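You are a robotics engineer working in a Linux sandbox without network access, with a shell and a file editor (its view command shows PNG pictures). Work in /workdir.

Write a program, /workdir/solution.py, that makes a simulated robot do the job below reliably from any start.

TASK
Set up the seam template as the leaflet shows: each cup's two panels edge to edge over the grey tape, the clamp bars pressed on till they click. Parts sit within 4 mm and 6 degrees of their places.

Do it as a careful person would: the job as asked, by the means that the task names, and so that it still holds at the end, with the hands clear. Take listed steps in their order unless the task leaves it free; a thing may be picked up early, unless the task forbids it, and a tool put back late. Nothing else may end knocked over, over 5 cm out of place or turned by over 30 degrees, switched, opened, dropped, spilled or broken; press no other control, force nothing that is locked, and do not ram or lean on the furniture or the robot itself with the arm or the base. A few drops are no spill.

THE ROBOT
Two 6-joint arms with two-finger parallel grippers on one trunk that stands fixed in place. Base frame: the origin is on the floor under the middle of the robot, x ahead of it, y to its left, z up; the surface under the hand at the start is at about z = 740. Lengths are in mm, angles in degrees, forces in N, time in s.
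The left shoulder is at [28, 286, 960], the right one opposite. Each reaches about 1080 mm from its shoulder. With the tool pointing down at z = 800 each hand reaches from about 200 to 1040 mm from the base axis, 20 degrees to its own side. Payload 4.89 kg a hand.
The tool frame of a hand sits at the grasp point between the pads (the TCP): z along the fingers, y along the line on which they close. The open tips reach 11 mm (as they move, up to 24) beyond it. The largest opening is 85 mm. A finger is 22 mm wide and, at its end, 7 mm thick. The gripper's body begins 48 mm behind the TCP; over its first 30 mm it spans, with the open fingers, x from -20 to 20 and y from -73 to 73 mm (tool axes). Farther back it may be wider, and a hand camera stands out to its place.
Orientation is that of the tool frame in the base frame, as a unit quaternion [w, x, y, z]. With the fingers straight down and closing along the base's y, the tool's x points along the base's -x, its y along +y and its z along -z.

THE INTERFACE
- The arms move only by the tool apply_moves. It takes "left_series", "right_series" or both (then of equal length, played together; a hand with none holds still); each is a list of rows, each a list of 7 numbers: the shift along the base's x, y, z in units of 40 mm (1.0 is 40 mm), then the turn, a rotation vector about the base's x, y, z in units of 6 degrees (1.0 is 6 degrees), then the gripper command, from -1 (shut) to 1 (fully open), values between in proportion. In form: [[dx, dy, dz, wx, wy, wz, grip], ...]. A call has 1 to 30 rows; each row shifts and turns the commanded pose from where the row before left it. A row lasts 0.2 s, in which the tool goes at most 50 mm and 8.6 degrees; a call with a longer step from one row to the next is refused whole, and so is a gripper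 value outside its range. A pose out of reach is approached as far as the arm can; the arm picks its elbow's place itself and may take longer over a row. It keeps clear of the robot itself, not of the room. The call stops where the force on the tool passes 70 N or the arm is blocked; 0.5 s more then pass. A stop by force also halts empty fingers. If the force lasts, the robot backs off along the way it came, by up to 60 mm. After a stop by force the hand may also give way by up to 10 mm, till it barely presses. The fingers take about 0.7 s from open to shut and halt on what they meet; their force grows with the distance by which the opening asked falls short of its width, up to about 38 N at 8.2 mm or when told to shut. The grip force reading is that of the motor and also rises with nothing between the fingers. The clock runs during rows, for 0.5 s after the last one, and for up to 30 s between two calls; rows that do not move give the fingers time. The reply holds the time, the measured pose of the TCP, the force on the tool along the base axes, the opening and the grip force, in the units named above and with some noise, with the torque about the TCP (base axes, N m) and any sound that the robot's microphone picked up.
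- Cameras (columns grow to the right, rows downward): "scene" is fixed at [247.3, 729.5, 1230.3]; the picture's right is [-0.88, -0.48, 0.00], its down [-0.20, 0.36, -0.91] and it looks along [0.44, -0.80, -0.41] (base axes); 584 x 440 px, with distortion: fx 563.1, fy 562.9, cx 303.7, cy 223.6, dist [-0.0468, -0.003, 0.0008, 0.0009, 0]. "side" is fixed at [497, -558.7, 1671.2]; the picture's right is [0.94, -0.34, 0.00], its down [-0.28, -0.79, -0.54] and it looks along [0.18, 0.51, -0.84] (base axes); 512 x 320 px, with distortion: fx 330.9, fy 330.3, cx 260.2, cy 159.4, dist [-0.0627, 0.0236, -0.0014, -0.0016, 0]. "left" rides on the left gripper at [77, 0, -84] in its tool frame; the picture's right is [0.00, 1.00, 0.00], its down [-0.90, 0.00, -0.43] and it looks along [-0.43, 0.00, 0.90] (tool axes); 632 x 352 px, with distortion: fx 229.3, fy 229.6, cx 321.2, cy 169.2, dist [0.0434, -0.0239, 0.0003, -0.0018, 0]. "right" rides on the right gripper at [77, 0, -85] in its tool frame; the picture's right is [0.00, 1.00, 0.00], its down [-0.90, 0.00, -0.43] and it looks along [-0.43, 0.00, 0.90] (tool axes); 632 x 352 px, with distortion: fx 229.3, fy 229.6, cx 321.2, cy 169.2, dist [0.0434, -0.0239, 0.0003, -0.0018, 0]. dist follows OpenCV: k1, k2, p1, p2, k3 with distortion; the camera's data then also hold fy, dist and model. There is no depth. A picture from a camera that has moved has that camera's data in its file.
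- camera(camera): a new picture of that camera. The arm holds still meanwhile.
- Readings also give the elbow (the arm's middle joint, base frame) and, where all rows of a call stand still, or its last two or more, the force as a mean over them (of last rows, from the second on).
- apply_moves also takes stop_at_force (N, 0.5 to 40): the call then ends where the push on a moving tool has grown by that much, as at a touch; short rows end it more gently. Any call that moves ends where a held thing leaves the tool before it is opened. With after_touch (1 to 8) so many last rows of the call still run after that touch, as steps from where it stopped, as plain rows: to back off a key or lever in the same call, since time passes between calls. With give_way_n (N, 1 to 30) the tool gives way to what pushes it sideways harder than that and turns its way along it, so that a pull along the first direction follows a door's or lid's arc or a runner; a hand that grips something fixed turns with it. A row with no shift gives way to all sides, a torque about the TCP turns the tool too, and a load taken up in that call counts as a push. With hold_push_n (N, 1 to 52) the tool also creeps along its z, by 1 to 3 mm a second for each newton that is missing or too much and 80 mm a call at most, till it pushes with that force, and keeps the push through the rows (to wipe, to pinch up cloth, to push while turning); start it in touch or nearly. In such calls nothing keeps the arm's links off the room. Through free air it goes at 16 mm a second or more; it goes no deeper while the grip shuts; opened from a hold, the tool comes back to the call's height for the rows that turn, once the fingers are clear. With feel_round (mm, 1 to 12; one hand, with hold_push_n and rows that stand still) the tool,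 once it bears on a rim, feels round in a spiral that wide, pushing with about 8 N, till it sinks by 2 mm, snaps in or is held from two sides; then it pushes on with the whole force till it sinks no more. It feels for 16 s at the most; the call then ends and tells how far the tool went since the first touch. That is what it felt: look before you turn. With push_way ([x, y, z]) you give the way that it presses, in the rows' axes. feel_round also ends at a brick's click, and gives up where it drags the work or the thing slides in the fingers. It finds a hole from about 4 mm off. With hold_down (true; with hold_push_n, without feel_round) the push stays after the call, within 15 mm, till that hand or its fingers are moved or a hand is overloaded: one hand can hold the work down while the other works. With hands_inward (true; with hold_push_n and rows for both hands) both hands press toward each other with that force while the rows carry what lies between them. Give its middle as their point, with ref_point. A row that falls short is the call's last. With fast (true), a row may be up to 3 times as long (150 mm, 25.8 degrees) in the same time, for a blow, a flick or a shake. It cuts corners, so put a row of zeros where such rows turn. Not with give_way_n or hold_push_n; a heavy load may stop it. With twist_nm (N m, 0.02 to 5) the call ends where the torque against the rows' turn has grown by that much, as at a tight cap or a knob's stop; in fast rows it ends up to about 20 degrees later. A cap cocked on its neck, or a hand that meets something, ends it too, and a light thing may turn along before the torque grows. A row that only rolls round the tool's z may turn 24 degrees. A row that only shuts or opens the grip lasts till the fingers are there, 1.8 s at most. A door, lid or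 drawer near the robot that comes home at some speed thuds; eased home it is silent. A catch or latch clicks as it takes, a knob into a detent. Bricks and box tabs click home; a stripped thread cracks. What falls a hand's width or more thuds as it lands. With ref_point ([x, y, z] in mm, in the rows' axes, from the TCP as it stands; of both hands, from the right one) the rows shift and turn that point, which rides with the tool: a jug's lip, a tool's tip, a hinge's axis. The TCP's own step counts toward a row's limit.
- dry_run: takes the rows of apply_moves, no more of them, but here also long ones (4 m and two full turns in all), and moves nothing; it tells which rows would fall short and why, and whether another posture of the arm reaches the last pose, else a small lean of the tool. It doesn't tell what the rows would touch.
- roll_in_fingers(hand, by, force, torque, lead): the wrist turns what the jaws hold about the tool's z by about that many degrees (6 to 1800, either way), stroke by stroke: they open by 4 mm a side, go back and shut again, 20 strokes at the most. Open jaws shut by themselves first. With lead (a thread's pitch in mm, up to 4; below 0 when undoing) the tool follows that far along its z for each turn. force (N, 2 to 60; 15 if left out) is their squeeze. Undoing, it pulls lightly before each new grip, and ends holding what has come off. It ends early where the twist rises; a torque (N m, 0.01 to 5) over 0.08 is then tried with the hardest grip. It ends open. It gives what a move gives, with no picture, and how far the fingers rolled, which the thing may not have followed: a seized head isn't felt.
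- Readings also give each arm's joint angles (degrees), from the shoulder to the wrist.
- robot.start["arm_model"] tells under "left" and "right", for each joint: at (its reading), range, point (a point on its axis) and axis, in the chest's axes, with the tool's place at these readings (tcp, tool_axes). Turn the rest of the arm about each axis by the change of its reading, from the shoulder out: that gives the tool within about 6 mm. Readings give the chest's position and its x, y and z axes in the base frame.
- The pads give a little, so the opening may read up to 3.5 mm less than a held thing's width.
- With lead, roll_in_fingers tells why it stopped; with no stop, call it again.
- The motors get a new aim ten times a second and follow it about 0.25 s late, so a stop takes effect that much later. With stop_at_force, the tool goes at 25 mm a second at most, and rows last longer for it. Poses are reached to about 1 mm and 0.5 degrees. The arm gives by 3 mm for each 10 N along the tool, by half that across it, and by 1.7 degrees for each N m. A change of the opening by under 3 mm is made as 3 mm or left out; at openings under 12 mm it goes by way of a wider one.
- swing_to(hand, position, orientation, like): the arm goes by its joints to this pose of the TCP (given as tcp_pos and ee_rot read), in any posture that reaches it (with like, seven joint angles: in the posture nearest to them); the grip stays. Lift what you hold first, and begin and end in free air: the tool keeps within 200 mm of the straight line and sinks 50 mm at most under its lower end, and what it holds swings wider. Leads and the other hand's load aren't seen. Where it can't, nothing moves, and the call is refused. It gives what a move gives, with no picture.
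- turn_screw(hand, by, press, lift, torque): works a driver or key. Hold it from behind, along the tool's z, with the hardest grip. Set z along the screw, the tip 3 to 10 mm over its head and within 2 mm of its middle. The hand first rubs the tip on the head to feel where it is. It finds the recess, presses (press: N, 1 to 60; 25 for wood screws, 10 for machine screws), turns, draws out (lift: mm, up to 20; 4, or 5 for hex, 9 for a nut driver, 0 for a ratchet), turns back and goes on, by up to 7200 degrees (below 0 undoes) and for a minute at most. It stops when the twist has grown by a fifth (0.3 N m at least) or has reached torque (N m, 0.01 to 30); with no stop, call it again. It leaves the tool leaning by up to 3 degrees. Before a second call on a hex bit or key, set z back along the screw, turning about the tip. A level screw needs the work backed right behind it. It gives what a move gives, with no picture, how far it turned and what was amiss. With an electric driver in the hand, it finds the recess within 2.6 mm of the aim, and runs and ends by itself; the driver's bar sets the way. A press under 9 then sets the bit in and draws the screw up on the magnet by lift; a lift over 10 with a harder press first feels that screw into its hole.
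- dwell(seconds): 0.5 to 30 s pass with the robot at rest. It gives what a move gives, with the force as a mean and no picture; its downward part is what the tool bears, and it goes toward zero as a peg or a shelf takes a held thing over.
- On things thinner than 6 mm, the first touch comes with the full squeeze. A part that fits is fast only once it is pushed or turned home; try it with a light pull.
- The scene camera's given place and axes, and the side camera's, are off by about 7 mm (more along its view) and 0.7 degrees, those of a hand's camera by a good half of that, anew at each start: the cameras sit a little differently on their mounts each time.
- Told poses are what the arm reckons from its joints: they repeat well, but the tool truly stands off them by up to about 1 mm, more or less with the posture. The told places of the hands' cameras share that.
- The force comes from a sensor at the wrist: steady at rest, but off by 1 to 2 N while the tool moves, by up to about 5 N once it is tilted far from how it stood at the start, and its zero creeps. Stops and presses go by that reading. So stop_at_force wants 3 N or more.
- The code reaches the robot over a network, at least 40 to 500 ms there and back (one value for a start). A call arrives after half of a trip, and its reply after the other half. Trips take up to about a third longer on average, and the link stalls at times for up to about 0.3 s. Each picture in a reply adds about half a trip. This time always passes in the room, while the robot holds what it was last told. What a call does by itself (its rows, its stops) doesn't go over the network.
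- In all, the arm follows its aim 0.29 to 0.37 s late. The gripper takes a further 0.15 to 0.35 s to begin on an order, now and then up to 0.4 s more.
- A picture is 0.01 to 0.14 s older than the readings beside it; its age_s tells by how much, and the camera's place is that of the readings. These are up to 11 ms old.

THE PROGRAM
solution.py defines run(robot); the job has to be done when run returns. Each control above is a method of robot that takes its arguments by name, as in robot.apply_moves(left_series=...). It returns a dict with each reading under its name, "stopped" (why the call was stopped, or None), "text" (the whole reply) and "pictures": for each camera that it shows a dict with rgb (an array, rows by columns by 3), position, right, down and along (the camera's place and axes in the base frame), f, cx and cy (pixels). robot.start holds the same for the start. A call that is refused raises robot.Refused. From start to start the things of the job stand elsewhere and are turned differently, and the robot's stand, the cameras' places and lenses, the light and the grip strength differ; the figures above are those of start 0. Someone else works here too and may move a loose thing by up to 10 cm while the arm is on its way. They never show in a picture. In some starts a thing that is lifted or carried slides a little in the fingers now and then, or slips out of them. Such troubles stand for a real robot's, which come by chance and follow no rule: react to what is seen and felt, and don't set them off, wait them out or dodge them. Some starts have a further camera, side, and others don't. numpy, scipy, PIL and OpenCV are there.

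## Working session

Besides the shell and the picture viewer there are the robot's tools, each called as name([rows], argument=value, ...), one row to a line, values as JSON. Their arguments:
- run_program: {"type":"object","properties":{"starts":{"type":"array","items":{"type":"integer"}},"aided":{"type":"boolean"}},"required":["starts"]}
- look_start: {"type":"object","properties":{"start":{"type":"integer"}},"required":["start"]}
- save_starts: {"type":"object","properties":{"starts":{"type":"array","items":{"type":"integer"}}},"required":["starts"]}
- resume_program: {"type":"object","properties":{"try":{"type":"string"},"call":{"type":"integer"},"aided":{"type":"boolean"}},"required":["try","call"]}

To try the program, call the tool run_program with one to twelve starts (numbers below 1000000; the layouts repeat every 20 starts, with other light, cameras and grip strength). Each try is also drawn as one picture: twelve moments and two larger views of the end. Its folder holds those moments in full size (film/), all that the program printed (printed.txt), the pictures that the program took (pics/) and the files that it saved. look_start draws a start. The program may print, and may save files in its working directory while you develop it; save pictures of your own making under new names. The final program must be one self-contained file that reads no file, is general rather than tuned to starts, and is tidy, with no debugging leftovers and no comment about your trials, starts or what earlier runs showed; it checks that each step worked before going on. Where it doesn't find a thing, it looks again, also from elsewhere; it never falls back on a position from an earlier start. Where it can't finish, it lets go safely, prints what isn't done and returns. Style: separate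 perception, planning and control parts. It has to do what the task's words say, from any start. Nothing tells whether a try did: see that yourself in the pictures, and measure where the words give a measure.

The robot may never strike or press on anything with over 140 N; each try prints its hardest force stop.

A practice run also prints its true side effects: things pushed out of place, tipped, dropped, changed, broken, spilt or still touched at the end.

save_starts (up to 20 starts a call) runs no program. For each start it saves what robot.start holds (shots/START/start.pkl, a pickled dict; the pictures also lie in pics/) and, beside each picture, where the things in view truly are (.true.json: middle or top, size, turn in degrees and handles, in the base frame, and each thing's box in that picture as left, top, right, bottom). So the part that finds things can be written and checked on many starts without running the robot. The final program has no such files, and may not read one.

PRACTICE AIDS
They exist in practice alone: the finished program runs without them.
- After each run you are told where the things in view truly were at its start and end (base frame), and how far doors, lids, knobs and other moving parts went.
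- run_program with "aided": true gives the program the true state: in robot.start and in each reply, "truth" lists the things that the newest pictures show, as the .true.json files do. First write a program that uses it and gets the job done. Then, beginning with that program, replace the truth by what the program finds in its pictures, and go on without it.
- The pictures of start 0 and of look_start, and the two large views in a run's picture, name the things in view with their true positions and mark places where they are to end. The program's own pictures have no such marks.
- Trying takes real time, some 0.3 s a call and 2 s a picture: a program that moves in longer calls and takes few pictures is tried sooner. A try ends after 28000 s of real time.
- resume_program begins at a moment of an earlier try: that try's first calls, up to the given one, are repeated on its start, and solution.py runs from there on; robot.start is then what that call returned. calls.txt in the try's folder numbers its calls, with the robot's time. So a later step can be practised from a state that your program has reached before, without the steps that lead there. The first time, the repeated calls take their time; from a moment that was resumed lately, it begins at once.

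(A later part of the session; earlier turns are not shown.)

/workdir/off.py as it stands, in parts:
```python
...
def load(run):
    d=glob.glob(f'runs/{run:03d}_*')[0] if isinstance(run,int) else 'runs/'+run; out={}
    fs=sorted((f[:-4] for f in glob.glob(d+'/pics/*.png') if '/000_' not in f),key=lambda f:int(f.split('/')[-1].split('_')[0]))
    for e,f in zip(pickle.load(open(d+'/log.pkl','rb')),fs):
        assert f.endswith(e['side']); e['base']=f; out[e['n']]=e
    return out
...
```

```bash
cd /workdir && cat src/d_control.py
```

```text
# ======================================================================================
# Control
# ======================================================================================

# Paces are in mm a row.
TRAVEL, CARRY, RISE, APPROACH, SLIDE, CREEP = 45.0, 25.0, 12.0, 5.0, 1.5, 1.0
TOUCH, BUMP = 3.5, 6.0
PRESSES = (22.0, 32.0, 40.0)
ARM_STIFFNESS = 1.9
PANEL_SQUEEZE = 5.0
THREADED = 4.3
STILL = np.zeros(6)


class Mishap(Exception):
    """A step did not work out."""


def numbers_of(tool):
    upright = Rotation.from_matrix((tool @ FINGERS_DOWN)[:3, :3])
    return np.r_[tool[:3, 3], upright.as_euler("ZYX", degrees=True)]


class Arm:
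    """One arm with its gripper and camera. While it holds a part, `hold` is that part's pose in
    the tool's frame and `origin` the tool's pose where it took it. `rise` corrects the heights
    that it tells."""

    def __init__(self, robot, side):
        self.robot, self.side = robot, side
        self.sign = 1 if side == "left" else -1
        start = robot.start
        self.base = np.add(start["chest position"], start["arm_model"][side]["point"][0])
        self.rise = 0.0
        self.read(start)
        self.camera = Camera(start["pictures"][side], self.pose)
        self.opening = FULL_OPENING
        self.heard = ""
        self.part = self.hold = self.origin = self.held_gap = None

    def read(self, reply):
        w, x, y, z = reply[self.side + "_ee_rot"]
        self.pose = raised(frame(*reply[self.side + "_tcp_pos"]), self.rise)
        self.pose[:3, :3] = Rotation.from_quat([x, y, z, w]).as_matrix()
        self.gap = reply[self.side + "_finger_gap"]
        self.push = reply[self.side + "_ft_force"][2]

    def view(self):
        picture = self.robot.camera(camera=self.side)["pictures"][self.side]
        return View(picture, self.camera, self.gap, self.rise)

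    def correct_heights(self, by):
        self.rise += by
        self.pose = raised(self.pose, by)

    def play(self, steps, **options):
        """Run steps (shift, rotation vector) and give the reason if they were stopped."""
        grip = 2 * self.opening / FULL_OPENING - 1
        rows = [[float(value) for value in (*step[:3] / 40, *step[3:] / 6, grip)] for step in steps]
        for first in range(0, len(rows), 30):
            options[self.side + "_series"] = rows[first:first + 30]
            try:
                reply = self.robot.apply_moves(**options)
            except self.robot.Refused as refusal:
                raise Mishap(f"a move of the {self.side} arm was refused: {refusal}")
            self.read(reply)
            self.heard += str(reply.get("heard", ""))
            if self.part is not None:
                self.part.pose = self.pose @ self.hold
                if self.has_lost_part():
                    raise Mishap(f"the {self.part} has left the fingers")
            if reply["stopped"]:
                return reply["stopped"]
        return None

    def has_lost_part(self):
        return self.gap < self.held_gap - 3

    def move(self, target, pace, guard=None):
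        """Go straight to the pose. With a guard, tell whether a touch ended the move."""
        start, end = numbers_of(self.pose), numbers_of(target)
        count = int(max(norm(end[:3] - start[:3]) / pace, norm(end[3:] - start[3:]) / 7)) + 1
        shares = np.linspace(0, 1, count + 1)
        if pace > APPROACH:
            shares = np.r_[0, shares[1] / 3, shares[1:-1], 1 - shares[1] / 3, 1]
        poses = [frame(*(start + share * (end - start))) for share in shares]
        steps = [np.r_[b[:3, 3] - a[:3, 3], turn_between(a, b)] for a, b in zip(poses, poses[1:])]
        stop = self.play(steps + [STILL], **({"stop_at_force": guard} if guard else {}))
        if stop and not (guard and "force" in stop):
            raise Mishap(stop)
        return bool(stop)

    def settle(self, target, tolerance):
        """Correct what the arm's friction has left of the way to the pose."""
        for _ in range(2):
            if norm(self.pose[:2, 3] - target[:2, 3]) > tolerance:
                self.move(target, APPROACH)

    def set_opening(self, opening):
        self.opening = opening
        self.play([STILL] * 3)

    def lowest(self, tool):
        """The height of the lowest point of the fingers and what they hold, at this pose."""
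        solids = fingers_at(tool, min(self.gap, self.opening))[:2]
        if self.part is not None:
            solids = solids + self.part.solids(tool @ self.hold)
        return corners_of(solids)[:, 2].min()

    def above(self, tool, height):
        return raised(tool, max(0.0, height - self.lowest(tool)))

    def travel(self, target, height, opening=None):
        """Go to the pose, or as near over it as keeps everything above this height."""
        if self.lowest(self.pose) < height - 2:
            self.move(self.above(self.pose, height), RISE)
        if opening is not None:
            self.opening = opening
        self.move(self.above(target, height), TRAVEL if self.part is None else CARRY)

    def lower(self, target, beyond):
        """Come down along the tool to the pose, and at most so far beyond it. Tell how far short
        of the pose something was touched (-inf if nothing was)."""
        close = target @ frame(z=-4)
        touched = self.move(close, APPROACH, BUMP)
        if not touched:
            self.settle(close, 0.9)
            touched = self.move(target @ frame(z=beyond), CREEP, TOUCH)
        return (inv(self.pose) @ target)[2, 3] if touched else -np.inf

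    def feel_height(self, tool, depth):
        """The height of what the shut fingers meet, going down from this pose."""
        self.opening = 0.0
        self.move(tool, TRAVEL)
        if not self.move(raised(tool, -depth), SLIDE, TOUCH):
            raise Mishap("the fingers met nothing")
        height = self.pose[2, 3] - tip_reach(0)
        self.move(tool, RISE)
        return height

    def grasp(self, part, grip):
        """Come down from over the part and close on it."""
        tool, width = part.pose @ grip, part.shape.width
        above_grip = self.lower(tool, 0.0) + tip_reach(width) - tip_reach(self.gap)
        if above_grip > (5.5 if part.shape is BAR else 3.6):
            raise Mishap(f"the fingers met something on the way to the {part}")
        self.set_opening(0.0 if part.shape is BAR else width - PANEL_SQUEEZE)
        if abs(self.gap - width) > 2.5:
            raise Mishap(f"the fingers did not close on the {part}")
        self.part, self.origin, self.held_gap, part.held = part, self.pose, self.gap, True
        x, _, z = (inv(self.pose) @ tool)[:3, 3]
        self.hold = frame(x=x, z=z) @ inv(grip)

    def lift(self, height):
        if self.move(self.above(self.pose, height), APPROACH, BUMP):
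            raise Mishap(f"the {self.part} is caught")

    def release(self, margin=RELEASE_MARGIN):
        if self.part is not None:
            self.part.held = self.part.checked = False
        self.part = self.hold = None
        self.set_opening(min(self.gap + margin, FULL_OPENING))

    def thread(self, seated):
        """Lower the held bar over the pins, feeling round for them if it lands on their tops.
        Tell whether it has got down to where it needs pressing."""
        over = raised(seated, PIN_HEIGHT - PIN_SHOULDER + 2)
        if not self.move(over, APPROACH, BUMP):
            self.settle(over, 0.5)
            self.move(raised(self.pose, seated[2, 3] - self.pose[2, 3] - 4), CREEP, BUMP)
        if THREADED < self.pose[2, 3] - seated[2, 3] < PIN_HEIGHT - PIN_SHOULDER + 3:
            self.play([STILL] * 2, hold_push_n=9, feel_round=3)
        return self.pose[2, 3] - seated[2, 3] <= THREADED

    def press(self):
        """Press the held bar down, harder each time, till it clicks. Tell whether it is fast."""
        for force in PRESSES:
            if any(sound in self.heard for sound in ("snap", "click")):
                return True
            if not self.move(raised(self.pose, -force / ARM_STIFFNESS - 6), SLIDE, force):
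                self.ease_off()
        return (any(sound in self.heard for sound in ("snap", "click"))
                or self.move(raised(self.pose, 8), CREEP, 3.0))

    def ease_off(self):
        for _ in range(3):
            if self.push > TOUCH:
                self.play([np.array([0, 0, self.push / ARM_STIFFNESS / 4, 0, 0, 0])] * 4)

    def shove(self, start, end):
        """Bring the shut fingers down at the start, slide them to the end and back off."""
        if self.lower(start, 0.0) > 1.0:
            raise Mishap("the fingers met something on the way down to push")
        blocked = self.move(end, SLIDE, BUMP)
        self.move(self.pose @ inv(end) @ start, APPROACH)
        if blocked:
            raise Mishap("the push was blocked")

    def drag(self, start, shift):
        """Set the shut fingers on a part at the start and slide it along under a light push."""
        self.lower(start, 10.0)
        self.move(raised(self.pose, -2), CREEP)
        self.move(frame(*shift, -self.push / ARM_STIFFNESS) @ self.pose, SLIDE, 2 * BUMP)
```

```bash
cd /workdir && cat src/e_job.py; cat src/z_debug.py
```

```text
# ======================================================================================
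# The job
# ======================================================================================

PARKING = (520.0, 420.0, 960.0)
LOOK_HEIGHT = 45.0
TRIES = 20


class Job:
    def __init__(self, robot):
        self.robot = robot
        self.arms = [Arm(robot, "left"), Arm(robot, "right")]
        self.active = self.arms[0]
        self.scene = Scene()
        self.last_seen = {}
        self.tries, self.pushes = Counter(), Counter()

    # ---- Getting about ----------------------------------------------------------------

    def park(self, arm):
        x, y, z = PARKING
        place = frame(x, arm.sign * y, z) @ FINGERS_DOWN
        if not is_near(arm.pose, place, 20, 5):
            arm.travel(place, min(arm.lowest(arm.pose) + 80, z - 60), FULL_OPENING)

    def go(self, arm, tool, opening=None):
        """Take this hand over the pose, with the other one out of its way."""
        for other in self.arms:
            if other is not arm:
                self.park(other)
        self.active = arm
        known = self.scene.template is not None
        arm.travel(tool, clear_height(self.scene) if known else TABLE_HEIGHT + 100, opening)

    def arm_for(self, *tools):
        """The arm for these poses: the one at work if it reaches them, else the nearest."""
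        if all(can_reach(self.active, tool) for tool in tools):
            return self.active
        return min(self.arms, key=lambda arm: max(reach_of(arm, tool) for tool in tools))

    # ---- Looking ----------------------------------------------------------------------

    def look(self, arm):
        """Take a picture and learn from it, first of what the hand holds."""
        view, part = arm.view(), arm.part
        if part is not None:
            part.pose = view.tool @ arm.hold
            pose = self.scene.locate_held(view, part)
            if pose is None:
                raise Mishap(f"the {part} isn't seen in the fingers")
            part.pose, arm.hold = pose, inv(view.tool) @ pose
            arm.camera.centre_on(part.shape, arm.hold)
        self.last_seen.update({part: part.pose for part in self.scene.others()})
        self.scene.update(view)
        return view

    def find(self, part):
        """Look from one place after another till the part is found."""
        for tool in lookouts(self.scene, self.last_seen.get(part)):
            if part.pose is not None:
                return
            arm = self.arm_for(tool)
            if can_reach(arm, tool):
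                self.go(arm, tool, FULL_OPENING)
                self.look(arm)
        if part.pose is None:
            raise Mishap(f"the {part} is nowhere to be seen")

    def measure(self, arm, view, part):
        """Measure a part in the view from over it; from a second side if it doesn't lie level."""
        scene = self.scene
        fit = scene.locate([view], part, part.pose)
        if fit.support < GOOD_FIT:
            part.pose = None
            if not scene.search(view, part):
                return
            fit = scene.locate([view], part, part.pose)
        if tilt_of(fit.pose) > 0.2:
            here = arm.pose
            arm.move(raised(here @ frame(y=-45 * arm.sign), 30), TRAVEL)
            both = scene.locate([view, arm.view()], part, fit.pose)
            fit = both if both.support >= GOOD_FIT - 0.1 else fit
            arm.move(here, TRAVEL)
        part.pose, part.checked = fit.pose, True

    def examine(self, part, arm=None, grip=None, opening=FULL_OPENING):
        """Hover over the part, as for the grip, and measure it."""
        if grip is None:
            grip = min((grip for grip, rank in grips_of(part) if rank == 0),
                       key=lambda grip: abs(heading_of(part.pose @ grip)))
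        tool = part.pose @ grip @ frame(z=-LOOK_HEIGHT)
        arm = arm or self.arm_for(tool)
        part.checked = False
        self.go(arm, tool, opening)
        view = self.look(arm)
        if part.pose is not None:
            self.measure(arm, view, part)

    def inspect(self, colour):
        """Look straight down on a cup and measure the panels that lie loose on it."""
        scene = self.scene
        tool = tool_over(scene.template @ frame(y=CUPS[colour]), 65, yaw_of(scene.template))
        arm = self.arm_for(tool)
        self.go(arm, tool, FULL_OPENING)
        view = self.look(arm)
        for panel in loose_on_cup(scene, colour):
            self.measure(arm, view, panel)
        return view

    # ---- Getting ready ----------------------------------------------------------------

    def first_views(self):
        if self.scene.template is None:
            for arm in self.arms:
                yield View(self.robot.start["pictures"][arm.side], arm.camera, arm.gap, arm.rise)
        for x, y, arm in product((600, 750, 450), (60, 300), self.arms):
            self.go(arm, frame(x, arm.sign * y, TABLE_HEIGHT + 240) @ FINGERS_DOWN)
            yield arm.view()

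    def find_template(self):
        for view in self.first_views():
            fit = search_template(view, PLATE_HEIGHT)
            if fit.support >= GOOD_FIT and fit.count >= 3 * FEWEST_MARKS:
                self.scene.template = levelled(fit.pose, fit.pose[2, 3])
                return
        raise Mishap("the template is nowhere to be seen")

    def calibrate(self, arm):
        """Find how the hand's camera really sits, from views of the template and a touch of it.
        The same views show where the parts on this side lie."""
        scene, side = self.scene, arm.sign
        views, fits = [], []
        for x, y, height, yaw in ((-170, 150, 190, 0), (-20, 250, 150, 0), (0, 100, 80, 70),
                                  (0, 100, 80, -70), (0, 100, 70, 0)):
            self.go(arm, tool_over(scene.template @ frame(x, side * y), height, yaw), FULL_OPENING)
            views.append(arm.view())
            fit = refind_template(views[-1], scene.template, [], ANYHOW)
            if fit is not None:
                fits.append(fit)
        if len(fits) < 3:
            raise Mishap(f"the {arm.side} camera doesn't make out the template")
        arm.camera.white = plate_colour(fits)
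        bare = max((frame(y=side * y) for y in (100, 65, 35)),
                   key=lambda spot: is_bare(fits[-1], spot))
        height = arm.feel_height(tool_over(fits[-1].pose @ bare, tip_reach(0) + 14), 30)
        correction, template, error = fit_mount(fits, height)
        if error > 1.0:
            raise Mishap(f"the {arm.side} camera's views of the template disagree")
        arm.camera.correction = correction
        arm.correct_heights(PLATE_HEIGHT - height)
        scene.template = levelled(template, PLATE_HEIGHT)
        for view in views:
            scene.update(View(view.picture, arm.camera, view.gap, arm.rise))

    def get_ready(self):
        """Find the template and calibrate both cameras, starting afresh after a mishap."""
        waiting = list(self.arms)
        for tries_left in (2, 1, 0):
            try:
                self.find_template()
                while waiting:
                    self.calibrate(waiting[0])
                    waiting.pop(0)
                return
            except Mishap as mishap:
                if not tries_left:
                    raise
                print(f"Trying again: {mishap}.")

    # ---- Moving parts -----------------------------------------------------------------

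    def approach(self, part, goal, may_clear):
        """Hover over the part till a close look bears out the plan for it."""
        for _ in range(6):
            self.find(part)
            expected = part.pose
            plan = plan_transfer(self.scene, self.arms, part, goal)
            if plan is None:
                self.clear_way(part, goal, may_clear)
                continue
            self.examine(part, plan.arm, plan.grip, plan.opening)
            if part.checked and is_near(part.pose, expected, 10, 8):
                final = plan_transfer(self.scene, self.arms, part, goal)
                if final and final.arm is plan.arm and is_near(final.grip, plan.grip, 30, 1):
                    plan.arm.opening = final.opening
                    plan.arm.move(part.pose @ final.grip @ frame(z=10 - LOOK_HEIGHT), CARRY)
                    return final
        raise Mishap(f"the {part} can't be got at")

    def clear_way(self, part, goal, may_clear):
        """Look closely at what seems to hem the part in; if it does, drag or carry it aside."""
        scene = self.scene
        for thing in (part, bottleneck(scene, part, goal).culprit):
            if thing is not None and not thing.checked and not thing.clamped:
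                return self.examine(thing)
        clearing = plan_clearing(scene, self.arms, part, goal) if may_clear else None
        if clearing is None:
            part.checked = False
            raise Mishap(f"there is no way to take the {part} to its place")
        if clearing.dragged:
            self.drag(clearing.part, clearing.goal)
        else:
            self.set_down(self.fetch(clearing.part, clearing.goal, may_clear=False))

    def drag(self, part, goal):
        end = self.scene.template @ goal
        shift = (part.middle(end) - part.middle())[:2]
        start = tool_over(frame(*part.top()), tip_reach(0), heading_along(part.pose))
        arm = self.arm_for(start, frame(*shift) @ start)
        self.go(arm, start, 0.0)
        arm.drag(start, shift)
        part.pose = end
        self.examine(part)

    def fetch(self, part, goal, may_clear=True):
        """Pick the part up and carry it on toward the goal. Give the plan that was followed."""
        try:
            plan = self.approach(part, goal, may_clear)
            plan.arm.grasp(part, plan.grip)
            plan.arm.lift(clear_height(self.scene))
            self.line_up(plan)
        except Mishap:
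            part.setbacks += 1
            raise
        return plan

    def target(self, plan):
        """The tool's pose that puts the held part at the plan's goal."""
        return self.scene.template @ plan.goal @ inv(plan.arm.hold)

    def line_up(self, plan):
        """Hover over the goal till a look shows the held part right over it."""
        arm = plan.arm
        for _ in range(3):
            expected = self.target(plan)
            self.go(arm, expected)
            self.look(arm)
            if is_near(self.target(plan), expected, 6, 5):
                break
        else:
            raise Mishap(f"the {arm.part} doesn't stay over its place")
        room = room_to_place(self.scene, arm.part, plan.goal, plan.grip)
        if room.size < LEAST_ROOM - 2:
            raise Mishap(f"something is in the way of the {arm.part}")
        self.go(arm, self.target(plan))

    def set_down(self, plan):
        arm, part = plan.arm, plan.arm.part
        if arm.lower(self.target(plan), 3.0) > 4.0:
            raise Mishap(f"the {part} met something over its place")
        arm.release()
        part.pose = self.scene.template @ plan.goal

    def let_go(self, arm):
        """Put back what the hand still holds, and open it."""
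        part = arm.part
        arm.ease_off()
        if part is not None and not arm.has_lost_part():
            try:
                arm.lift(clear_height(self.scene))
                self.go(arm, arm.origin)
                arm.lower(arm.origin, 10.0)
            except Mishap as mishap:
                print(f"While putting it back: {mishap}.")
        if part is not None and arm.has_lost_part():
            self.last_seen[part], part.pose = part.pose, None
        arm.release()

    def recover(self):
        """After a mishap: let go, get clear and look at what has happened."""
        arm = self.active
        self.let_go(arm)
        place = frame(*arm.pose[:2, 3], self.scene.template[2, 3])
        self.go(arm, tool_over(place, 110, heading_of(arm.pose)), FULL_OPENING)
        self.look(arm)

    # ---- The steps of the leaflet -----------------------------------------------------

    def push_seam_shut(self, colour):
        """Push the slim panel against the wide one, and both to their place."""
        scene = self.scene
        wide, slim = scene.pairs[colour]
        across = max(0.3, offset_in_cup(scene, wide)[1] + 1.0) + 0.5 * self.pushes[colour]
        joined = scene.template @ frame(y=CUPS[colour] + across)
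        start, end = slim.pose @ frame(y=-5) @ PUSHER, joined @ PUSHER
        arm = self.arm_for(start, end)
        self.pushes[colour] += 1
        wide.checked = slim.checked = False
        self.go(arm, start, 0.0)
        arm.shove(start, end)
        for panel in loose_on_cup(scene, colour):
            panel.pose = joined

    def lay_pair(self, colour):
        """Take the next step toward this cup's pair lying edge to edge, and see how it went."""
        scene, cup = self.scene, frame(y=CUPS[colour])
        wide, slim = scene.pairs[colour]
        if not all(panel.checked for panel in loose_on_cup(scene, colour)):
            return self.inspect(colour)
        if not (wide.clamped or lies_within(scene, wide, 2.2, (-LEAD - 1.8, 1.5), 3.0)):
            self.set_down(self.fetch(wide, cup @ frame(y=-LEAD)))
            self.pushes[colour] = 0
        elif not (slim.clamped or lies_within(scene, slim, 2.2, (-STAND_OFF - 8, 2.0), 7.0)):
            self.set_down(self.fetch(slim, cup @ frame(-DRIFT, -STAND_OFF)))
        else:
            self.push_seam_shut(colour)
        if not all(panel.checked for panel in loose_on_cup(scene, colour)):
            self.inspect(colour)

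    def choose_bar(self, seat):
        loose = [bar for bar in self.scene.bars if not bar.clamped]
        if all(bar.pose is None for bar in loose):
            self.find(loose[0])
        plans = {bar: plan_direct(self.scene, self.arms, bar, bar.pose, seat)
                 for bar in loose if bar.pose is not None}
        return min(plans, key=lambda bar: (bar.setbacks // 2, plans[bar] is None,
                                           plans[bar].cost if plans[bar] else bar.setbacks))

    def clamp(self, colour, seat):
        """Take a bar to the seat's two pins and press it on."""
        bar = self.choose_bar(seat)
        plan = self.fetch(bar, seat)
        arm = plan.arm
        if norm(plan.goal[:3, 3] - seat[:3, 3]) > 1:
            return self.set_down(plan)
        arm.heard = ""
        for tries_left in (2, 1, 0):
            if misplacement(self.scene, colour) > 1:
                raise Mishap(f"the {colour} panels have moved")
            if arm.thread(self.target(plan)):
                break
            if not tries_left:
                raise Mishap("the bar's holes don't find the pins")
            self.line_up(plan)
        if not arm.press():
            raise Mishap("the bar doesn't click")
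        arm.release(10.0)
        bar.pose, bar.clamped = self.scene.template @ plan.goal, True
        self.scene.pairs[colour][0 if seat[1, 3] > CUPS[colour] else 1].clamped = True

    def next_step(self):
        """The leaflet's first step that isn't done and still has tries left, or None."""
        scene = self.scene
        steps = [(colour, partial(self.lay_pair, colour))
                 for colour, pair in scene.pairs.items()
                 if misplacement(scene, colour) > (1 if pair[0].clamped else AIM)]
        steps += [(number, partial(self.clamp, colour, seat))
                  for number, (colour, seat) in enumerate(SEATS)
                  if misplacement(scene, colour) <= 1 and bar_on(scene, seat) is None]
        for name, step in steps:
            if self.tries[name] < TRIES:
                self.tries[name] += 1
                return step
        return None

    def work(self):
        for step in iter(self.next_step, None):
            try:
                step()
            except Mishap as mishap:
                print(f"Trying again: {mishap}.")
                self.recover()

    def review(self):
        """See that each cup's bars are still on their pins."""
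        scene = self.scene
        for colour in reversed(CUPS):
            view = self.inspect(colour)
            for bar in (bar_on(scene, seat) for cup, seat in SEATS if cup == colour):
                if bar is not None and not scene.bears_out(view, bar):
                    bar.pose, bar.clamped = None, False

    def withdraw(self):
        for arm in sorted(self.arms, key=lambda arm: arm is not self.active):
            if arm.part is not None:
                self.let_go(arm)
            self.park(arm)

    def unfinished(self):
        scene = self.scene
        if scene.template is None:
            return ["everything"]
        return ([f"laying the {cup} panels" for cup in CUPS if misplacement(scene, cup) > 1]
                + [f"a bar on the {cup} cup" for cup, seat in SEATS if not bar_on(scene, seat)])


def run(robot):
    job = Job(robot)
    for stages in ((job.get_ready, job.work, job.review, job.work), (job.withdraw,)):
        try:
            for stage in stages:
                stage()
        except Mishap as mishap:
            print(f"Giving up: {mishap}.")
    left = job.unfinished()
    print("Not done: " + ", ".join(left) + "." if left else "The template is set up.")


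# ---- debug ----
import pickle as _pk, time as _time, copy as _copy, traceback as _tb
_L=[]; _state={'n':0,'truth':None,'t':0,'job':None}
def _f(P): return 'None' if P is None else '[%.1f %.1f %.1f | %.1f t%.1f]'%(*P[:3,3],yaw_of(P),tilt_of(P))
class _R:
    def __init__(s,r): s.r=r; s.start=r.start; s.Refused=r.Refused
    def apply_moves(s,**k):
        o=s.r.apply_moves(**k); _state['n']+=1; _state['t']=o['t']; h='left' if 'left_series' in k else 'right'
        if o.get('truth'): _state['truth']=o['truth']
        print('  #%d %.0fs %s n%d g%s'%(_state['n'],o['t'],h[0],len(k[h+'_series']),k.get('stop_at_force','-')),o[h+'_tcp_pos'],'F',o[h+'_ft_force'],'gap',o[h+'_finger_gap'],o.get('heard',''),'TOUCH' if 'changed by as much' in (o['stopped'] or '') else (o['stopped'] or '')[:200],['FEEL '+l for l in o['text'].splitlines() if 'first touch' in l] if 'feel_round' in k else '')
        return o
    def camera(s,**k):
        o=s.r.camera(**k); _state['n']+=1
        if o.get('truth'): _state['truth']=o['truth']
        return o
def _err(p,pose=None):
    pose=p.pose if pose is None else pose
    if not _state['truth'] or pose is None: return ''
    o=p.shape.prisms[0].outline; c=carry(pose,[*((o.min(0)+o.max(0))/2),9.5 if p.shape is BAR else 2.5])
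    T=[t for t in _state['truth'] if t['name'].split()[0]==p.shape.name.split()[0]]
    if not T: return ''
    t=min(T,key=lambda t:norm(c-t['centre']))
    return 'err %s yaw %.1f tilt %s'%(np.round(c-t['centre'],1),(yaw_of(pose)-t['yaw']-90+90)%180-90,t['tilt'])
_view=Arm.view
def _v(self):
    v=_view(self); v.n=_state['n']; j=_state['job']
    _L.append(dict(n=v.n,side=self.side,gap=v.gap,rise=self.rise,cam=_copy.deepcopy(vars(self.camera)),template=j.scene.template,truth=_state['truth'],hold=self.hold,
        parts=[(p.pose,p.held,p.clamped) for p in j.scene.parts]))
    print('  #%d picture %s'%(v.n,self.side)); return v
Arm.view=_v
_upd=Scene.update
def _u(self,view):
    t0=_time.process_time(); old=[None if p.pose is None else p.pose.copy() for p in self.parts]; _upd(self,view)
    print('    update %.1fs template'%(_time.process_time()-t0),_f(self.template))
    for i,(p,o) in enumerate(zip(self.parts,old)):
        if (o is None)!=(p.pose is None) or (o is not None and not is_near(o,p.pose,2,2)): print('      *',i,p,_f(o),'->',_f(p.pose),_err(p))
Scene.update=_u
_loc=Scene.locate
def _l(self,views,part,guess):
    f=_loc(self,views,part,guess)
    if part.pose is not None: print('    locate',part,len(views),_f(f.pose),'on T',_f(inv(self.template)@f.pose),'sup %.2f/%d'%(f.support,f.count),_err(part,f.pose))
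    return f
Scene.locate=_l
_lh=Scene.locate_held
def _h(self,view,part):
    P=_lh(self,view,part)
    print('    held',part,None if P is None else ('change %s %s'%(np.round((inv(part.pose)@P)[:3,3],1),np.round(turn_between(part.pose,P),1)),_err(part,P)))
    return P
Scene.locate_held=_h
_fm=fit_mount
def fit_mount(fits,h):
    r=_fm(fits,h); print('    mount',np.round(r[0][:3,3],1),np.round(turn_between(np.eye(4),r[0]),2),_f(r[1]),'err %.2f'%r[2],[(round(f.support,2),int(f.count)) for f in fits],np.round(fits[0].edges[0].view.camera.white)); return r
def _wrap(name):
    g=getattr(Job,name)
    def w(self,*a,**k):
        if name!='find' or a[0].pose is None: print('>',name,*[_f(x) if isinstance(x,np.ndarray) else getattr(x,'side',str(x)[:30]) for x in a if not isinstance(x,Plan)][:2])
        return g(self,*a,**k)
    setattr(Job,name,w)
for _n in('fetch','set_down','recover','clamp','push_seam_shut','inspect','calibrate','clear_way','drag','examine','review','find'): _wrap(_n)
TEST=[]
_th=Arm.thread
def _t(self,seated):
    o=TEST.pop(0) if TEST else (0,0); print('> thread',o,_f(seated)); return _th(self,frame(*o)@seated)
Arm.thread=_t
DROPS=4; _rng=[None]
_lu=Job.line_up
def _d(self,plan):
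    arm=plan.arm
    if _rng[0] is None: _rng[0]=np.random.default_rng(int(self.robot.start['pictures']['left']['rgb'].sum())+SEED)
    if _state.get('drops',0)<DROPS and _rng[0].random()<(0.3 if arm.part.shape is BAR else 0.25) and norm((self.target(plan)-arm.pose)[:2,3])>30:
        _state['drops']=_state.get('drops',0)+1; u=_rng[0].random()
        a,b=numbers_of(arm.pose),numbers_of(arm.above(self.target(plan),clear_height(self.scene)))
        self.go(arm,frame(*(a+u*(b-a))))
        print('DROP',arm.part,'share %.2f'%u,'at',_f(inv(self.scene.template)@arm.part.pose))
        o=arm.opening; arm.set_opening(arm.gap+12); arm.set_opening(o)
    return _lu(self,plan)
Job.line_up=_d; SEED=0
_init=Job.__init__
def _i(self,r): _init(self,r); _state['job']=self
Job.__init__=_i
_run=run
def run(robot):
    import sys,io
    buf=io.StringIO(); out=sys.stdout; sys.stdout=buf; t0=_time.time()
    try: _run(_R(robot))
    except Exception: _tb.print_exc(file=buf)
    finally:
        sc=_state['job'].scene
        if sc.template is not None:
            print('FINAL',[(c,np.round(offset_in_cup(sc,w),1).tolist(),np.round(offset_in_cup(sc,s),1).tolist()) for c,(w,s) in sc.pairs.items()])
        sys.stdout=out; open('trace.txt','w').write(buf.getvalue()); _pk.dump(_L,open('log.pkl','wb'))
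        for line in buf.getvalue().splitlines():
            if not line.startswith((' ','>')) or 'File' in line: print(line)
        print('calls',_state['n'],'pictures',len(_L),'robot s',_state['t'],'real s',round(_time.time()-t0),'cpu',round(_time.process_time()))
```

```bash
cd /workdir && cat tr.sh mont2.py off.py ed.py; ls; ls tries 2>/dev/null | tail -20
```

```text
#!/bin/bash
# tr.sh run pattern before after
grep -v '^      \* .*err \[ *-\?[0-2]\.[0-9]* *-\?[0-2]\.[0-9]* .*yaw -\?0\.' runs/$1/trace.txt | grep -v '^    update' | grep -B$3 -A$4 -m${5:-9} -- "$2" | sed 's/clamp bar/bar/; s/ panel//; s/ F \[.*, \(-\?[0-9.]*\)\] gap/ Fz \1 gap/' | cut -c1-165
import sys,pickle,glob,cv2,numpy as np
from off import load
L=load(sys.argv[1]); ims=[]
for n in map(int,sys.argv[2:]):
    im=cv2.imread(L[n]['base']+'.png'); cv2.putText(im,str(n),(5,20),0,0.7,(0,0,255),2); ims.append(im)
if len(ims)%2: ims.append(ims[0]*0)
cv2.imwrite('tmp/a.png',np.vstack([np.hstack(ims[i:i+2]) for i in range(0,len(ims),2)]))
import importlib,json,pickle,glob,sys
from core import *
import core
np.set_printoptions(precision=2,suppress=True,linewidth=200)
def load(run):
    d=glob.glob(f'runs/{run:03d}_*')[0] if isinstance(run,int) else 'runs/'+run; out={}
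    fs=sorted((f[:-4] for f in glob.glob(d+'/pics/*.png') if '/000_' not in f),key=lambda f:int(f.split('/')[-1].split('_')[0]))
    for e,f in zip(pickle.load(open(d+'/log.pkl','rb')),fs):
        assert f.endswith(e['side']); e['base']=f; out[e['n']]=e
    return out
def view(e,cam=None):
    p=json.load(open(e['base']+'.json')); p['rgb']=cv2.imread(e['base']+'.png')[:,:,::-1].copy()
    c=Camera.__new__(Camera); vars(c).update(cam or e['cam']); return View(p,c,e['gap'],e.get('rise',0))
def scene(e):
    s=Scene(); s.template=e['template']
    for p,(P,h,c) in zip(s.parts,e['parts']): p.pose,p.held,p.clamped=P,h,c
    return s
def ff(P): return 'None' if P is None else '[%.1f %.1f %.1f | %.1f t%.1f]'%(*P[:3,3],yaw_of(P),tilt_of(P))
def crop(v,part,pose,fit=None,Z=4,pad=10):
    im=cv2.resize((np.clip(v.rgb,0,1.2)**.7*220).astype(np.uint8)[:,:,::-1],None,fx=Z,fy=Z,interpolation=cv2.INTER_CUBIC)
    pts=silhouette(part.shape.prisms,carry(inv(pose),v.pose[:3,3]))[0]; px=v.project(carry(pose,pts))
    for q in px: cv2.circle(im,tuple(np.int32((q+.5)*Z)),1,(0,255,0),-1)
    if fit is not None:
        for q in fit.edges[0].pixels: cv2.circle(im,tuple(np.int32((q+.5)*Z)),2,(0,0,255),-1)
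    a=np.maximum(np.int32((px.min(0)-pad)*Z),0); b=np.int32((px.max(0)+pad)*Z)
    return im[a[1]:b[1],a[0]:b[0]]
def save(ims,name='tmp/a.png',nc=99):
    rows=[]
    for k in range(0,len(ims),nc):
        r=ims[k:k+nc]; H=max(i.shape[0] for i in r); rows.append(np.hstack([np.pad(i,((0,H-i.shape[0]),(0,4),(0,0))) for i in r]))
    W=max(r.shape[1] for r in rows); cv2.imwrite(name,np.vstack([np.pad(r,((0,4),(0,W-r.shape[1]),(0,0))) for r in rows]))
def tposes(e,shape):
    out=[]
    for t in e['truth']:
        if t['name'].split()[0]==shape.name.split()[0]:
            o=shape.prisms[0].outline; c=(o.min(0)+o.max(0))/2
            out.append(frame(*t['centre'][:2],t['foot_top_z'][0],t['yaw']+90)@frame(-c[0],-c[1]))
    return out
A,B,C,D,E,Z=['/workdir/src/'+n for n in('a_models.py','b_perception.py','c_planning.py','d_control.py','e_job.py','z_debug.py')]
def sub(path,old,new):
    s=open(path).read(); assert s.count(old)==1,(path,s.count(old),old); open(path,'w').write(s.replace(old,new))
def between(path,start,end,new):
    s=open(path).read(); a=s.index(start); b=s.index(end,a); open(path,'w').write(s[:a]+new+s[b:])
build.sh
core.py
ed.py
lib0.py
meas1.py
mont.py
mont2.py
off.py
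perc.py
pics
runs
shots
solution.py
src
src_v1
src_v2
start0
t1.py
t10.py
t11.py
t12.py
t13.py
t14.py
t15.py
t16.py
t17.py
t18.py
t2.py
t3.py
t4.py
t5.py
t6.py
t7.py
t8.py
t9.py
tmp
tr.sh
vis0.py
```

```bash
cd /workdir && for s in 14 18 15; do echo "== $s"; grep -v '^[ >]' runs/012_start$s/trace.txt | cut -c1-150 | uniq -c | head -24; done
```

```text
== 14
      1 DROP black wide panel share 0.99 at [-34.7 197.6 58.9 | -58.1 t58.0]
      1 Trying again: the black wide panel has left the fingers.
     19 Trying again: the black wide panel can't be got at.
      1 Trying again: stopped in row 17 (right hand): the arm was blocked (forearm on something outside); the commanded pose is now the measured one.
      1 Not done: laying the black panels, a bar on the black cup, a bar on the black cup.
      1 FINAL [('black', [inf, inf, inf], [9.1, -482.9, 0.1]), ('beige', [1.4, 0.2, 0.5], [-0.6, 1.2, 0.5]), ('pink', [1.0, -0.4, 0.1], [0.4, 0.8, 0.4])]
== 18
      1 DROP black wide panel share 0.75 at [-31.8 206.5 59.5 | -57.7 t57.7]
      1 Trying again: the black wide panel has left the fingers.
     19 Trying again: the black wide panel can't be got at.
      1 Trying again: stopped in row 17 (left hand): the arm was blocked (forearm on something outside); the commanded pose is now the measured one.
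      1 Trying again: the pink wide panel has left the fingers.
      1 DROP clamp bar share 0.05 at [-159.4 -139.9 65.4 | -175.8 t91.9]
      1 Trying again: the clamp bar has left the fingers.
      1 Not done: laying the black panels, a bar on the black cup, a bar on the black cup.
      1 FINAL [('black', [inf, inf, inf], [9.1, -481.3, 0.2]), ('beige', [1.3, -0.1, -0.2], [0.3, 1.0, 0.1]), ('pink', [1.2, 0.7, -0.2], [0.1, 1.9, 0.4])]
== 15
      1 Trying again: stopped in row 23 (left hand): the arm was blocked (hand on something outside); the commanded pose is now the measured one.
      1 DROP clamp bar share 0.84 at [-112.6 -40.6 70.2 | -137.7 t91.2]
      1 Trying again: the clamp bar has left the fingers.
     21 Trying again: the clamp bar can't be got at.
      1 Not done: a bar on the pink cup.
      1 FINAL [('black', [-0.8, -1.0, 0.6], [-0.1, -0.3, -0.4]), ('beige', [0.2, -0.9, 0.5], [-0.2, 0.4, 0.3]), ('pink', [0.4, 1.3, 0.3], [0.5, 2.3, 0.7])]
```

```bash
cd /workdir && ./tr.sh 012_start14 DROP 0 70 1
```

```text
DROP black wide share 0.99 at [-34.7 197.6 58.9 | -58.1 t58.0]
  #41 116s l n3 g- [765.8, 338.3, 803.1] Fz 0.1 gap 67.5   
  #42 118s l n3 g- [765.8, 338.3, 803.1] Fz 0.3 gap 49.5   
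Trying again: the black wide has left the fingers.
> recover
  #43 120s l n3 g- [765.8, 338.3, 803.1] Fz 0.3 gap 54.2   
  #44 122s l n5 g- [765.0, 337.5, 822.3] Fz 0.0 gap 54.2   
  #45 125s l n12 g- [766.4, 338.6, 867.1] Fz -0.2 gap 85.0   
  #46 picture left
> fetch black wide [0.0 128.0 0.0 | 0.0 t0.0]
> clear_way black wide [0.0 128.0 0.0 | 0.0 t0.0]
> examine black wide
  #47 128s l n5 g- [742.8, 331.2, 817.6] Fz 0.0 gap 85.0   
  #48 picture left
    locate black wide 1 [739.3 287.0 758.6 | -48.2 t10.9] on T [-45.5 181.7 2.6 | -48.3 t10.9] sup 0.97/114 err [ 0.   0.2 -0.4] yaw 0.8 tilt 11
  #49 130s l n5 g- [709.6, 300.9, 850.2] Fz -0.1 gap 85.0   
  #50 picture left
    locate black wide 2 [739.3 287.1 758.9 | -48.2 t11.0] on T [-45.5 181.9 2.9 | -48.2 t11.0] sup 0.99/228 err [-0.1  0.4 -0.3] yaw 0.8 tilt 11
  #51 133s l n5 g- [743.2, 331.6, 817.6] Fz 0.2 gap 85.0   
> clear_way black wide [0.0 128.0 0.0 | 0.0 t0.0]
> drag black wide [-45.5 196.9 -8.0 | -48.2 t0.0]
  #52 135s l n5 g- [759.5, 301.8, 806.8] Fz 0.0 gap 0.0   
  #53 137s l n5 g6.0 [759.2, 302.7, 789.7] Fz 0.5 gap 0.0   
  #54 139s l n16 g3.5 [758.9, 302.7, 785.3] Fz 0.5 gap 0.0  TOUCH 
  #55 141s l n4 g- [758.9, 302.8, 785.3] Fz 4.4 gap 0.0   
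  #56 143s l n12 g12.0 [760.5, 311.4, 785.4] Fz 0.8 gap 0.0  TOUCH 
> examine black wide
  #57 145s l n5 g- [760.5, 310.9, 806.7] Fz -0.6 gap 0.0   
  #58 147s l n4 g- [744.3, 337.0, 813.4] Fz 0.3 gap 85.0   
  #59 picture left
    locate black wide 1 [741.0 292.4 756.5 | -48.2 t9.1] on T [-43.9 186.8 0.5 | -48.3 t9.1] sup 0.98/114 err [-0.4  0.8 -0.6] yaw 0.8 tilt 10
  #60 149s l n5 g- [710.4, 307.1, 843.0] Fz -0.2 gap 85.0   
  #61 picture left
    locate black wide 2 [741.0 292.5 756.8 | -48.2 t9.4] on T [-44.0 186.9 0.8 | -48.3 t9.4] sup 0.98/228 err [-0.4  0.9 -0.5] yaw 0.8 tilt 10
  #62 151s l n5 g- [744.7, 336.7, 813.9] Fz 0.2 gap 85.0   
> clear_way black wide [0.0 128.0 0.0 | 0.0 t0.0]
> drag black wide [-44.0 201.9 -8.0 | -48.3 t0.0]
  #63 154s l n4 g- [761.9, 307.7, 806.2] Fz -0.3 gap 0.0   
  #64 155s l n5 g6.0 [761.2, 308.3, 788.7] Fz 0.3 gap 0.0   
  #65 158s l n16 g3.5 [761.1, 306.8, 785.4] Fz 0.4 gap 0.0  TOUCH 
  #66 159s l n4 g- [761.1, 306.8, 785.4] Fz 4.2 gap 0.0   
  #67 162s l n12 g12.0 [760.9, 321.6, 783.6] Fz 6.3 gap 0.0   
> examine black wide
  #68 164s l n5 g- [760.9, 322.9, 803.9] Fz -0.4 gap 0.0   
  #69 166s l n4 g- [746.8, 341.6, 813.7] Fz -0.4 gap 85.0   
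  #70 picture left
    locate black wide 1 [744.5 295.0 748.0 | -43.1 t0.0] on T [-40.6 189.7 -8.0 | -43.2 t0.0] sup 0.36/112 err [ 1.3  3.  -6.5] yaw 5.9 tilt 9
    locate black wide 1 [741.5 293.5 756.5 | -48.4 t9.0] on T [-43.5 188.3 0.5 | -48.4 t9.0] sup 0.98/114 err [ 0.2 -0.2 -0.6] yaw 0.6 tilt 9
  #71 169s l n5 g- [713.4, 312.5, 842.9] Fz -0.2 gap 85.0   
  #72 picture left
    locate black wide 2 [741.3 293.8 757.2 | -48.4 t9.2] on T [-43.7 188.6 1.2 | -48.5 t9.2] sup 0.98/228 err [ 0.   0.1 -0.3] yaw 0.6 tilt 9
  #73 171s l n5 g- [746.9, 341.3, 814.8] Fz 0.3 gap 85.0   
> clear_way black wide [0.0 128.0 0.0 | 0.0 t0.0]
> drag black wide [-43.7 203.6 -8.0 | -48.5 t0.0]
  #74 173s l n4 g- [761.9, 308.4, 806.2] Fz -0.2 gap 0.0   
  #75 174s l n5 g6.0 [761.5, 309.5, 788.3] Fz 0.3 gap 0.0   
  #76 176s l n15 g3.5 [762.5, 308.3, 785.6] Fz 1.1 gap 0.0  TOUCH 
  #77 178s l n4 g- [761.7, 308.7, 785.5] Fz 4.4 gap 0.0   
  #78 182s l n12 g12.0 [761.6, 323.3, 783.5] Fz 6.4 gap 0.0   
> examine black wide
  #79 183s l n5 g- [761.6, 324.7, 804.0] Fz -0.4 gap 0.0   
  #80 185s l n4 g- [747.5, 342.7, 814.0] Fz 0.1 gap 85.0   
  #81 picture left
    locate black wide 1 [741.3 293.9 755.9 | -48.4 t8.7] on T [-43.9 188.6 -0.1 | -48.4 t8.7] sup 0.92/114 err [-0.1  0.3 -0.8] yaw 0.6 tilt 9
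  #82 187s l n5 g- [713.5, 313.4, 843.9] Fz 0.2 gap 85.0   
  #83 picture left
    locate black wide 2 [741.0 294.5 757.3 | -48.5 t9.2] on T [-44.2 189.2 1.3 | -48.6 t9.2] sup 0.99/228 err [-0.3  0.7 -0.3] yaw 0.5 tilt 9
  #84 190s l n5 g- [748.0, 342.5, 813.8] Fz 0.0 gap 85.0   
> clear_way black wide [0.0 128.0 0.0 | 0.0 t0.0]
> drag black wide [-44.2 204.2 -8.0 | -48.6 t0.0]
  #85 192s l n4 g- [761.2, 309.1, 806.8] Fz 0.0 gap 0.0   
```

```bash
cd /workdir && python mont2.py 012_start14 46 48 70 83; ls runs/012_start14 runs/012_start14/film | head -30
```

```text
runs/012_start14:
calls.txt
film
film.png
log.pkl
pics
printed.txt
solution.py
trace.txt

runs/012_start14/film:
00_0s.png
01_73s.png
02_137s.png
03_269s.png
04_416s.png
05_640s.png
06_876s.png
07_1079s.png
08_1326s.png
09_1814s.png
10_2233s.png
11_2689s.png
```

View /workdir/tmp/a.png

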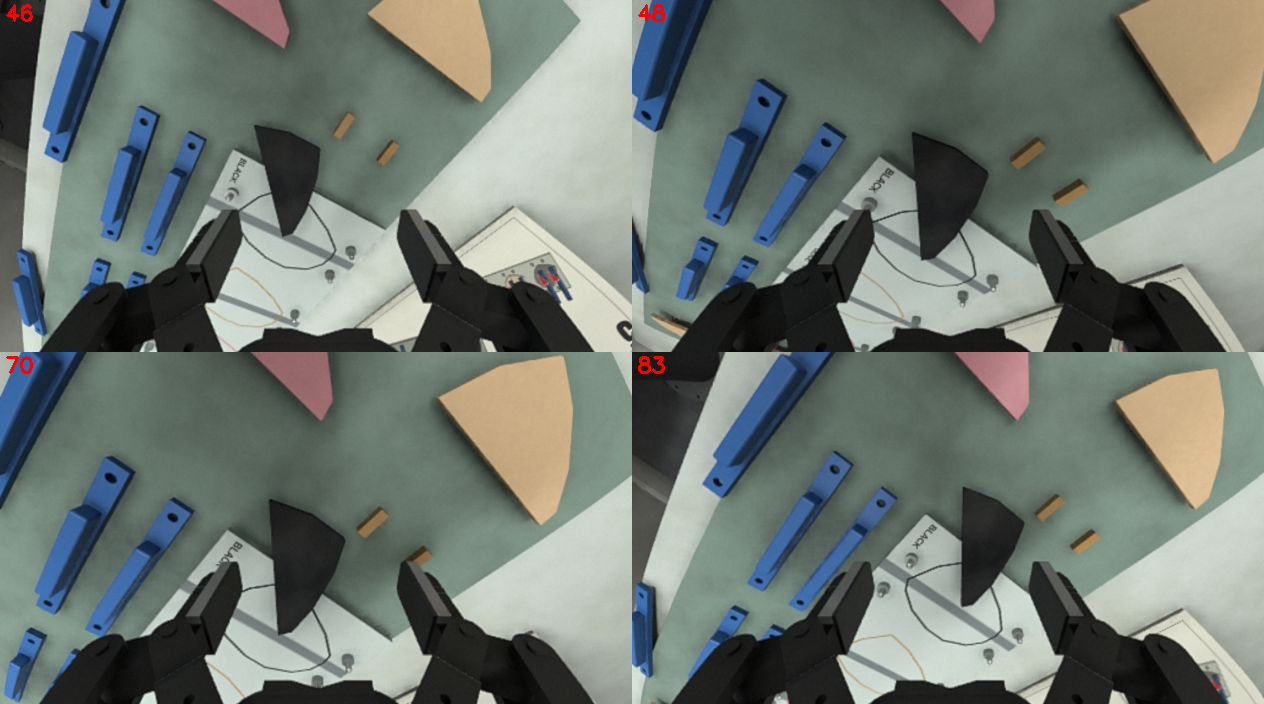

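```bash
cd /workdir && ls runs | tr '\n' ' '; echo; for d in runs/00[5-9]* runs/01*; do if [ -f $d/trace.txt ]; then grep -v '^[ >]' $d/trace.txt | grep -B1 -E "left the (fingers|tool)|isn't seen" | awk -v d=$d '/^DROP/{s=1;next} /left the|seen/{if(!s)print d, substr($0,1,90); s=0}'; fi; done
```

```text
002_start1 003_start0 004_start0 005_start0 006_start0 007_start0 008_start0 009_start0 010_start1 010_start6 011_start10 011_start11 011_start12 011_start13 011_start2 011_start3 011_start4 011_start5 011_start6 011_start7 011_start8 011_start9 012_start14 012_start15 012_start16 012_start17 012_start18 012_start19 012_start20 012_start21 012_start23 012_start27 012_start28 012_start31 
runs/011_start7 Trying again: the black wide panel has left the fingers.
runs/012_start18 Trying again: the pink wide panel has left the fingers.
runs/012_start28 Giving up: the black slim panel has left the fingers.
runs/012_start28 Giving up: the black slim panel has left the fingers.
```

```bash
cd /workdir && python - <<'E'
import json,glob
t=json.load(open(glob.glob('shots/0/pics/*side*.true.json')[0]))
for x in (t if isinstance(t,list) else t['things']): print({k:v for k,v in x.items() if k not in('box',)})
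E
```

```text
{'name': 'wide cup panel', 'centre': [795.0, 225.0, 758.0], 'size': [55.0, 116.0, 5.0], 'yaw': -90.0, 'tilt': 0, 'foot_top_z': [756.0, 761.0]}
{'name': 'slim cup panel', 'centre': [795.0, -415.0, 758.0], 'size': [41.0, 116.0, 5.0], 'yaw': -90.0, 'tilt': 0, 'foot_top_z': [756.0, 761.0]}
{'name': 'wide cup panel', 'centre': [795.0, 325.0, 758.0], 'size': [55.0, 116.0, 5.0], 'yaw': -90.0, 'tilt': 0, 'foot_top_z': [756.0, 761.0]}
{'name': 'slim cup panel', 'centre': [640.0, -365.0, 758.0], 'size': [41.0, 116.0, 5.0], 'yaw': -90.0, 'tilt': 0, 'foot_top_z': [756.0, 761.0]}
{'name': 'wide cup panel', 'centre': [640.0, 275.0, 758.0], 'size': [55.0, 116.0, 5.0], 'yaw': -90.0, 'tilt': 0, 'foot_top_z': [756.0, 761.0]}
{'name': 'slim cup panel', 'centre': [795.0, -315.0, 758.0], 'size': [41.0, 116.0, 5.0], 'yaw': -90.0, 'tilt': 0, 'foot_top_z': [756.0, 761.0]}
{'name': 'clamp bar', 'centre': [662.0, 60.0, 757.0], 'size': [16.0, 166.0, 19.0], 'yaw': 0.0, 'tilt': 0, 'foot_top_z': [748.0, 767.0]}
{'name': 'clamp bar', 'centre': [662.0, -150.0, 757.0], 'size': [16.0, 166.0, 19.0], 'yaw': 0.0, 'tilt': 0, 'foot_top_z': [748.0, 767.0]}
{'name': 'clamp bar', 'centre': [620.0, 60.0, 757.0], 'size': [16.0, 166.0, 19.0], 'yaw': 0.0, 'tilt': 0, 'foot_top_z': [748.0, 767.0]}
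{'name': 'clamp bar', 'centre': [610.0, -286.0, 757.0], 'size': [16.0, 166.0, 19.0], 'yaw': -108.0, 'tilt': 0, 'foot_top_z': [748.0, 767.0]}
{'name': 'clamp bar', 'centre': [541.0, 102.0, 749.0], 'size': [16.0, 166.0, 19.0], 'yaw': 176.0, 'tilt': 0, 'foot_top_z': [740.0, 759.0]}
{'name': 'clamp bar', 'centre': [578.0, -150.0, 757.0], 'size': [16.0, 166.0, 19.0], 'yaw': 0.0, 'tilt': 0, 'foot_top_z': [748.0, 767.0]}
{'name': 'seam template board', 'centre': [720.0, -45.0, 748.0], 'size': [860.0, 320.0, 16.0], 'yaw': -90.0, 'tilt': 0, 'foot_top_z': [740.0, 756.0]}
{'name': 'seam template', 'centre': [785.0, -45.0, 759.0], 'size': [390.0, 180.0, 22.0], 'yaw': -90.0, 'tilt': 0, 'foot_top_z': [748.0, 770.0]}
```

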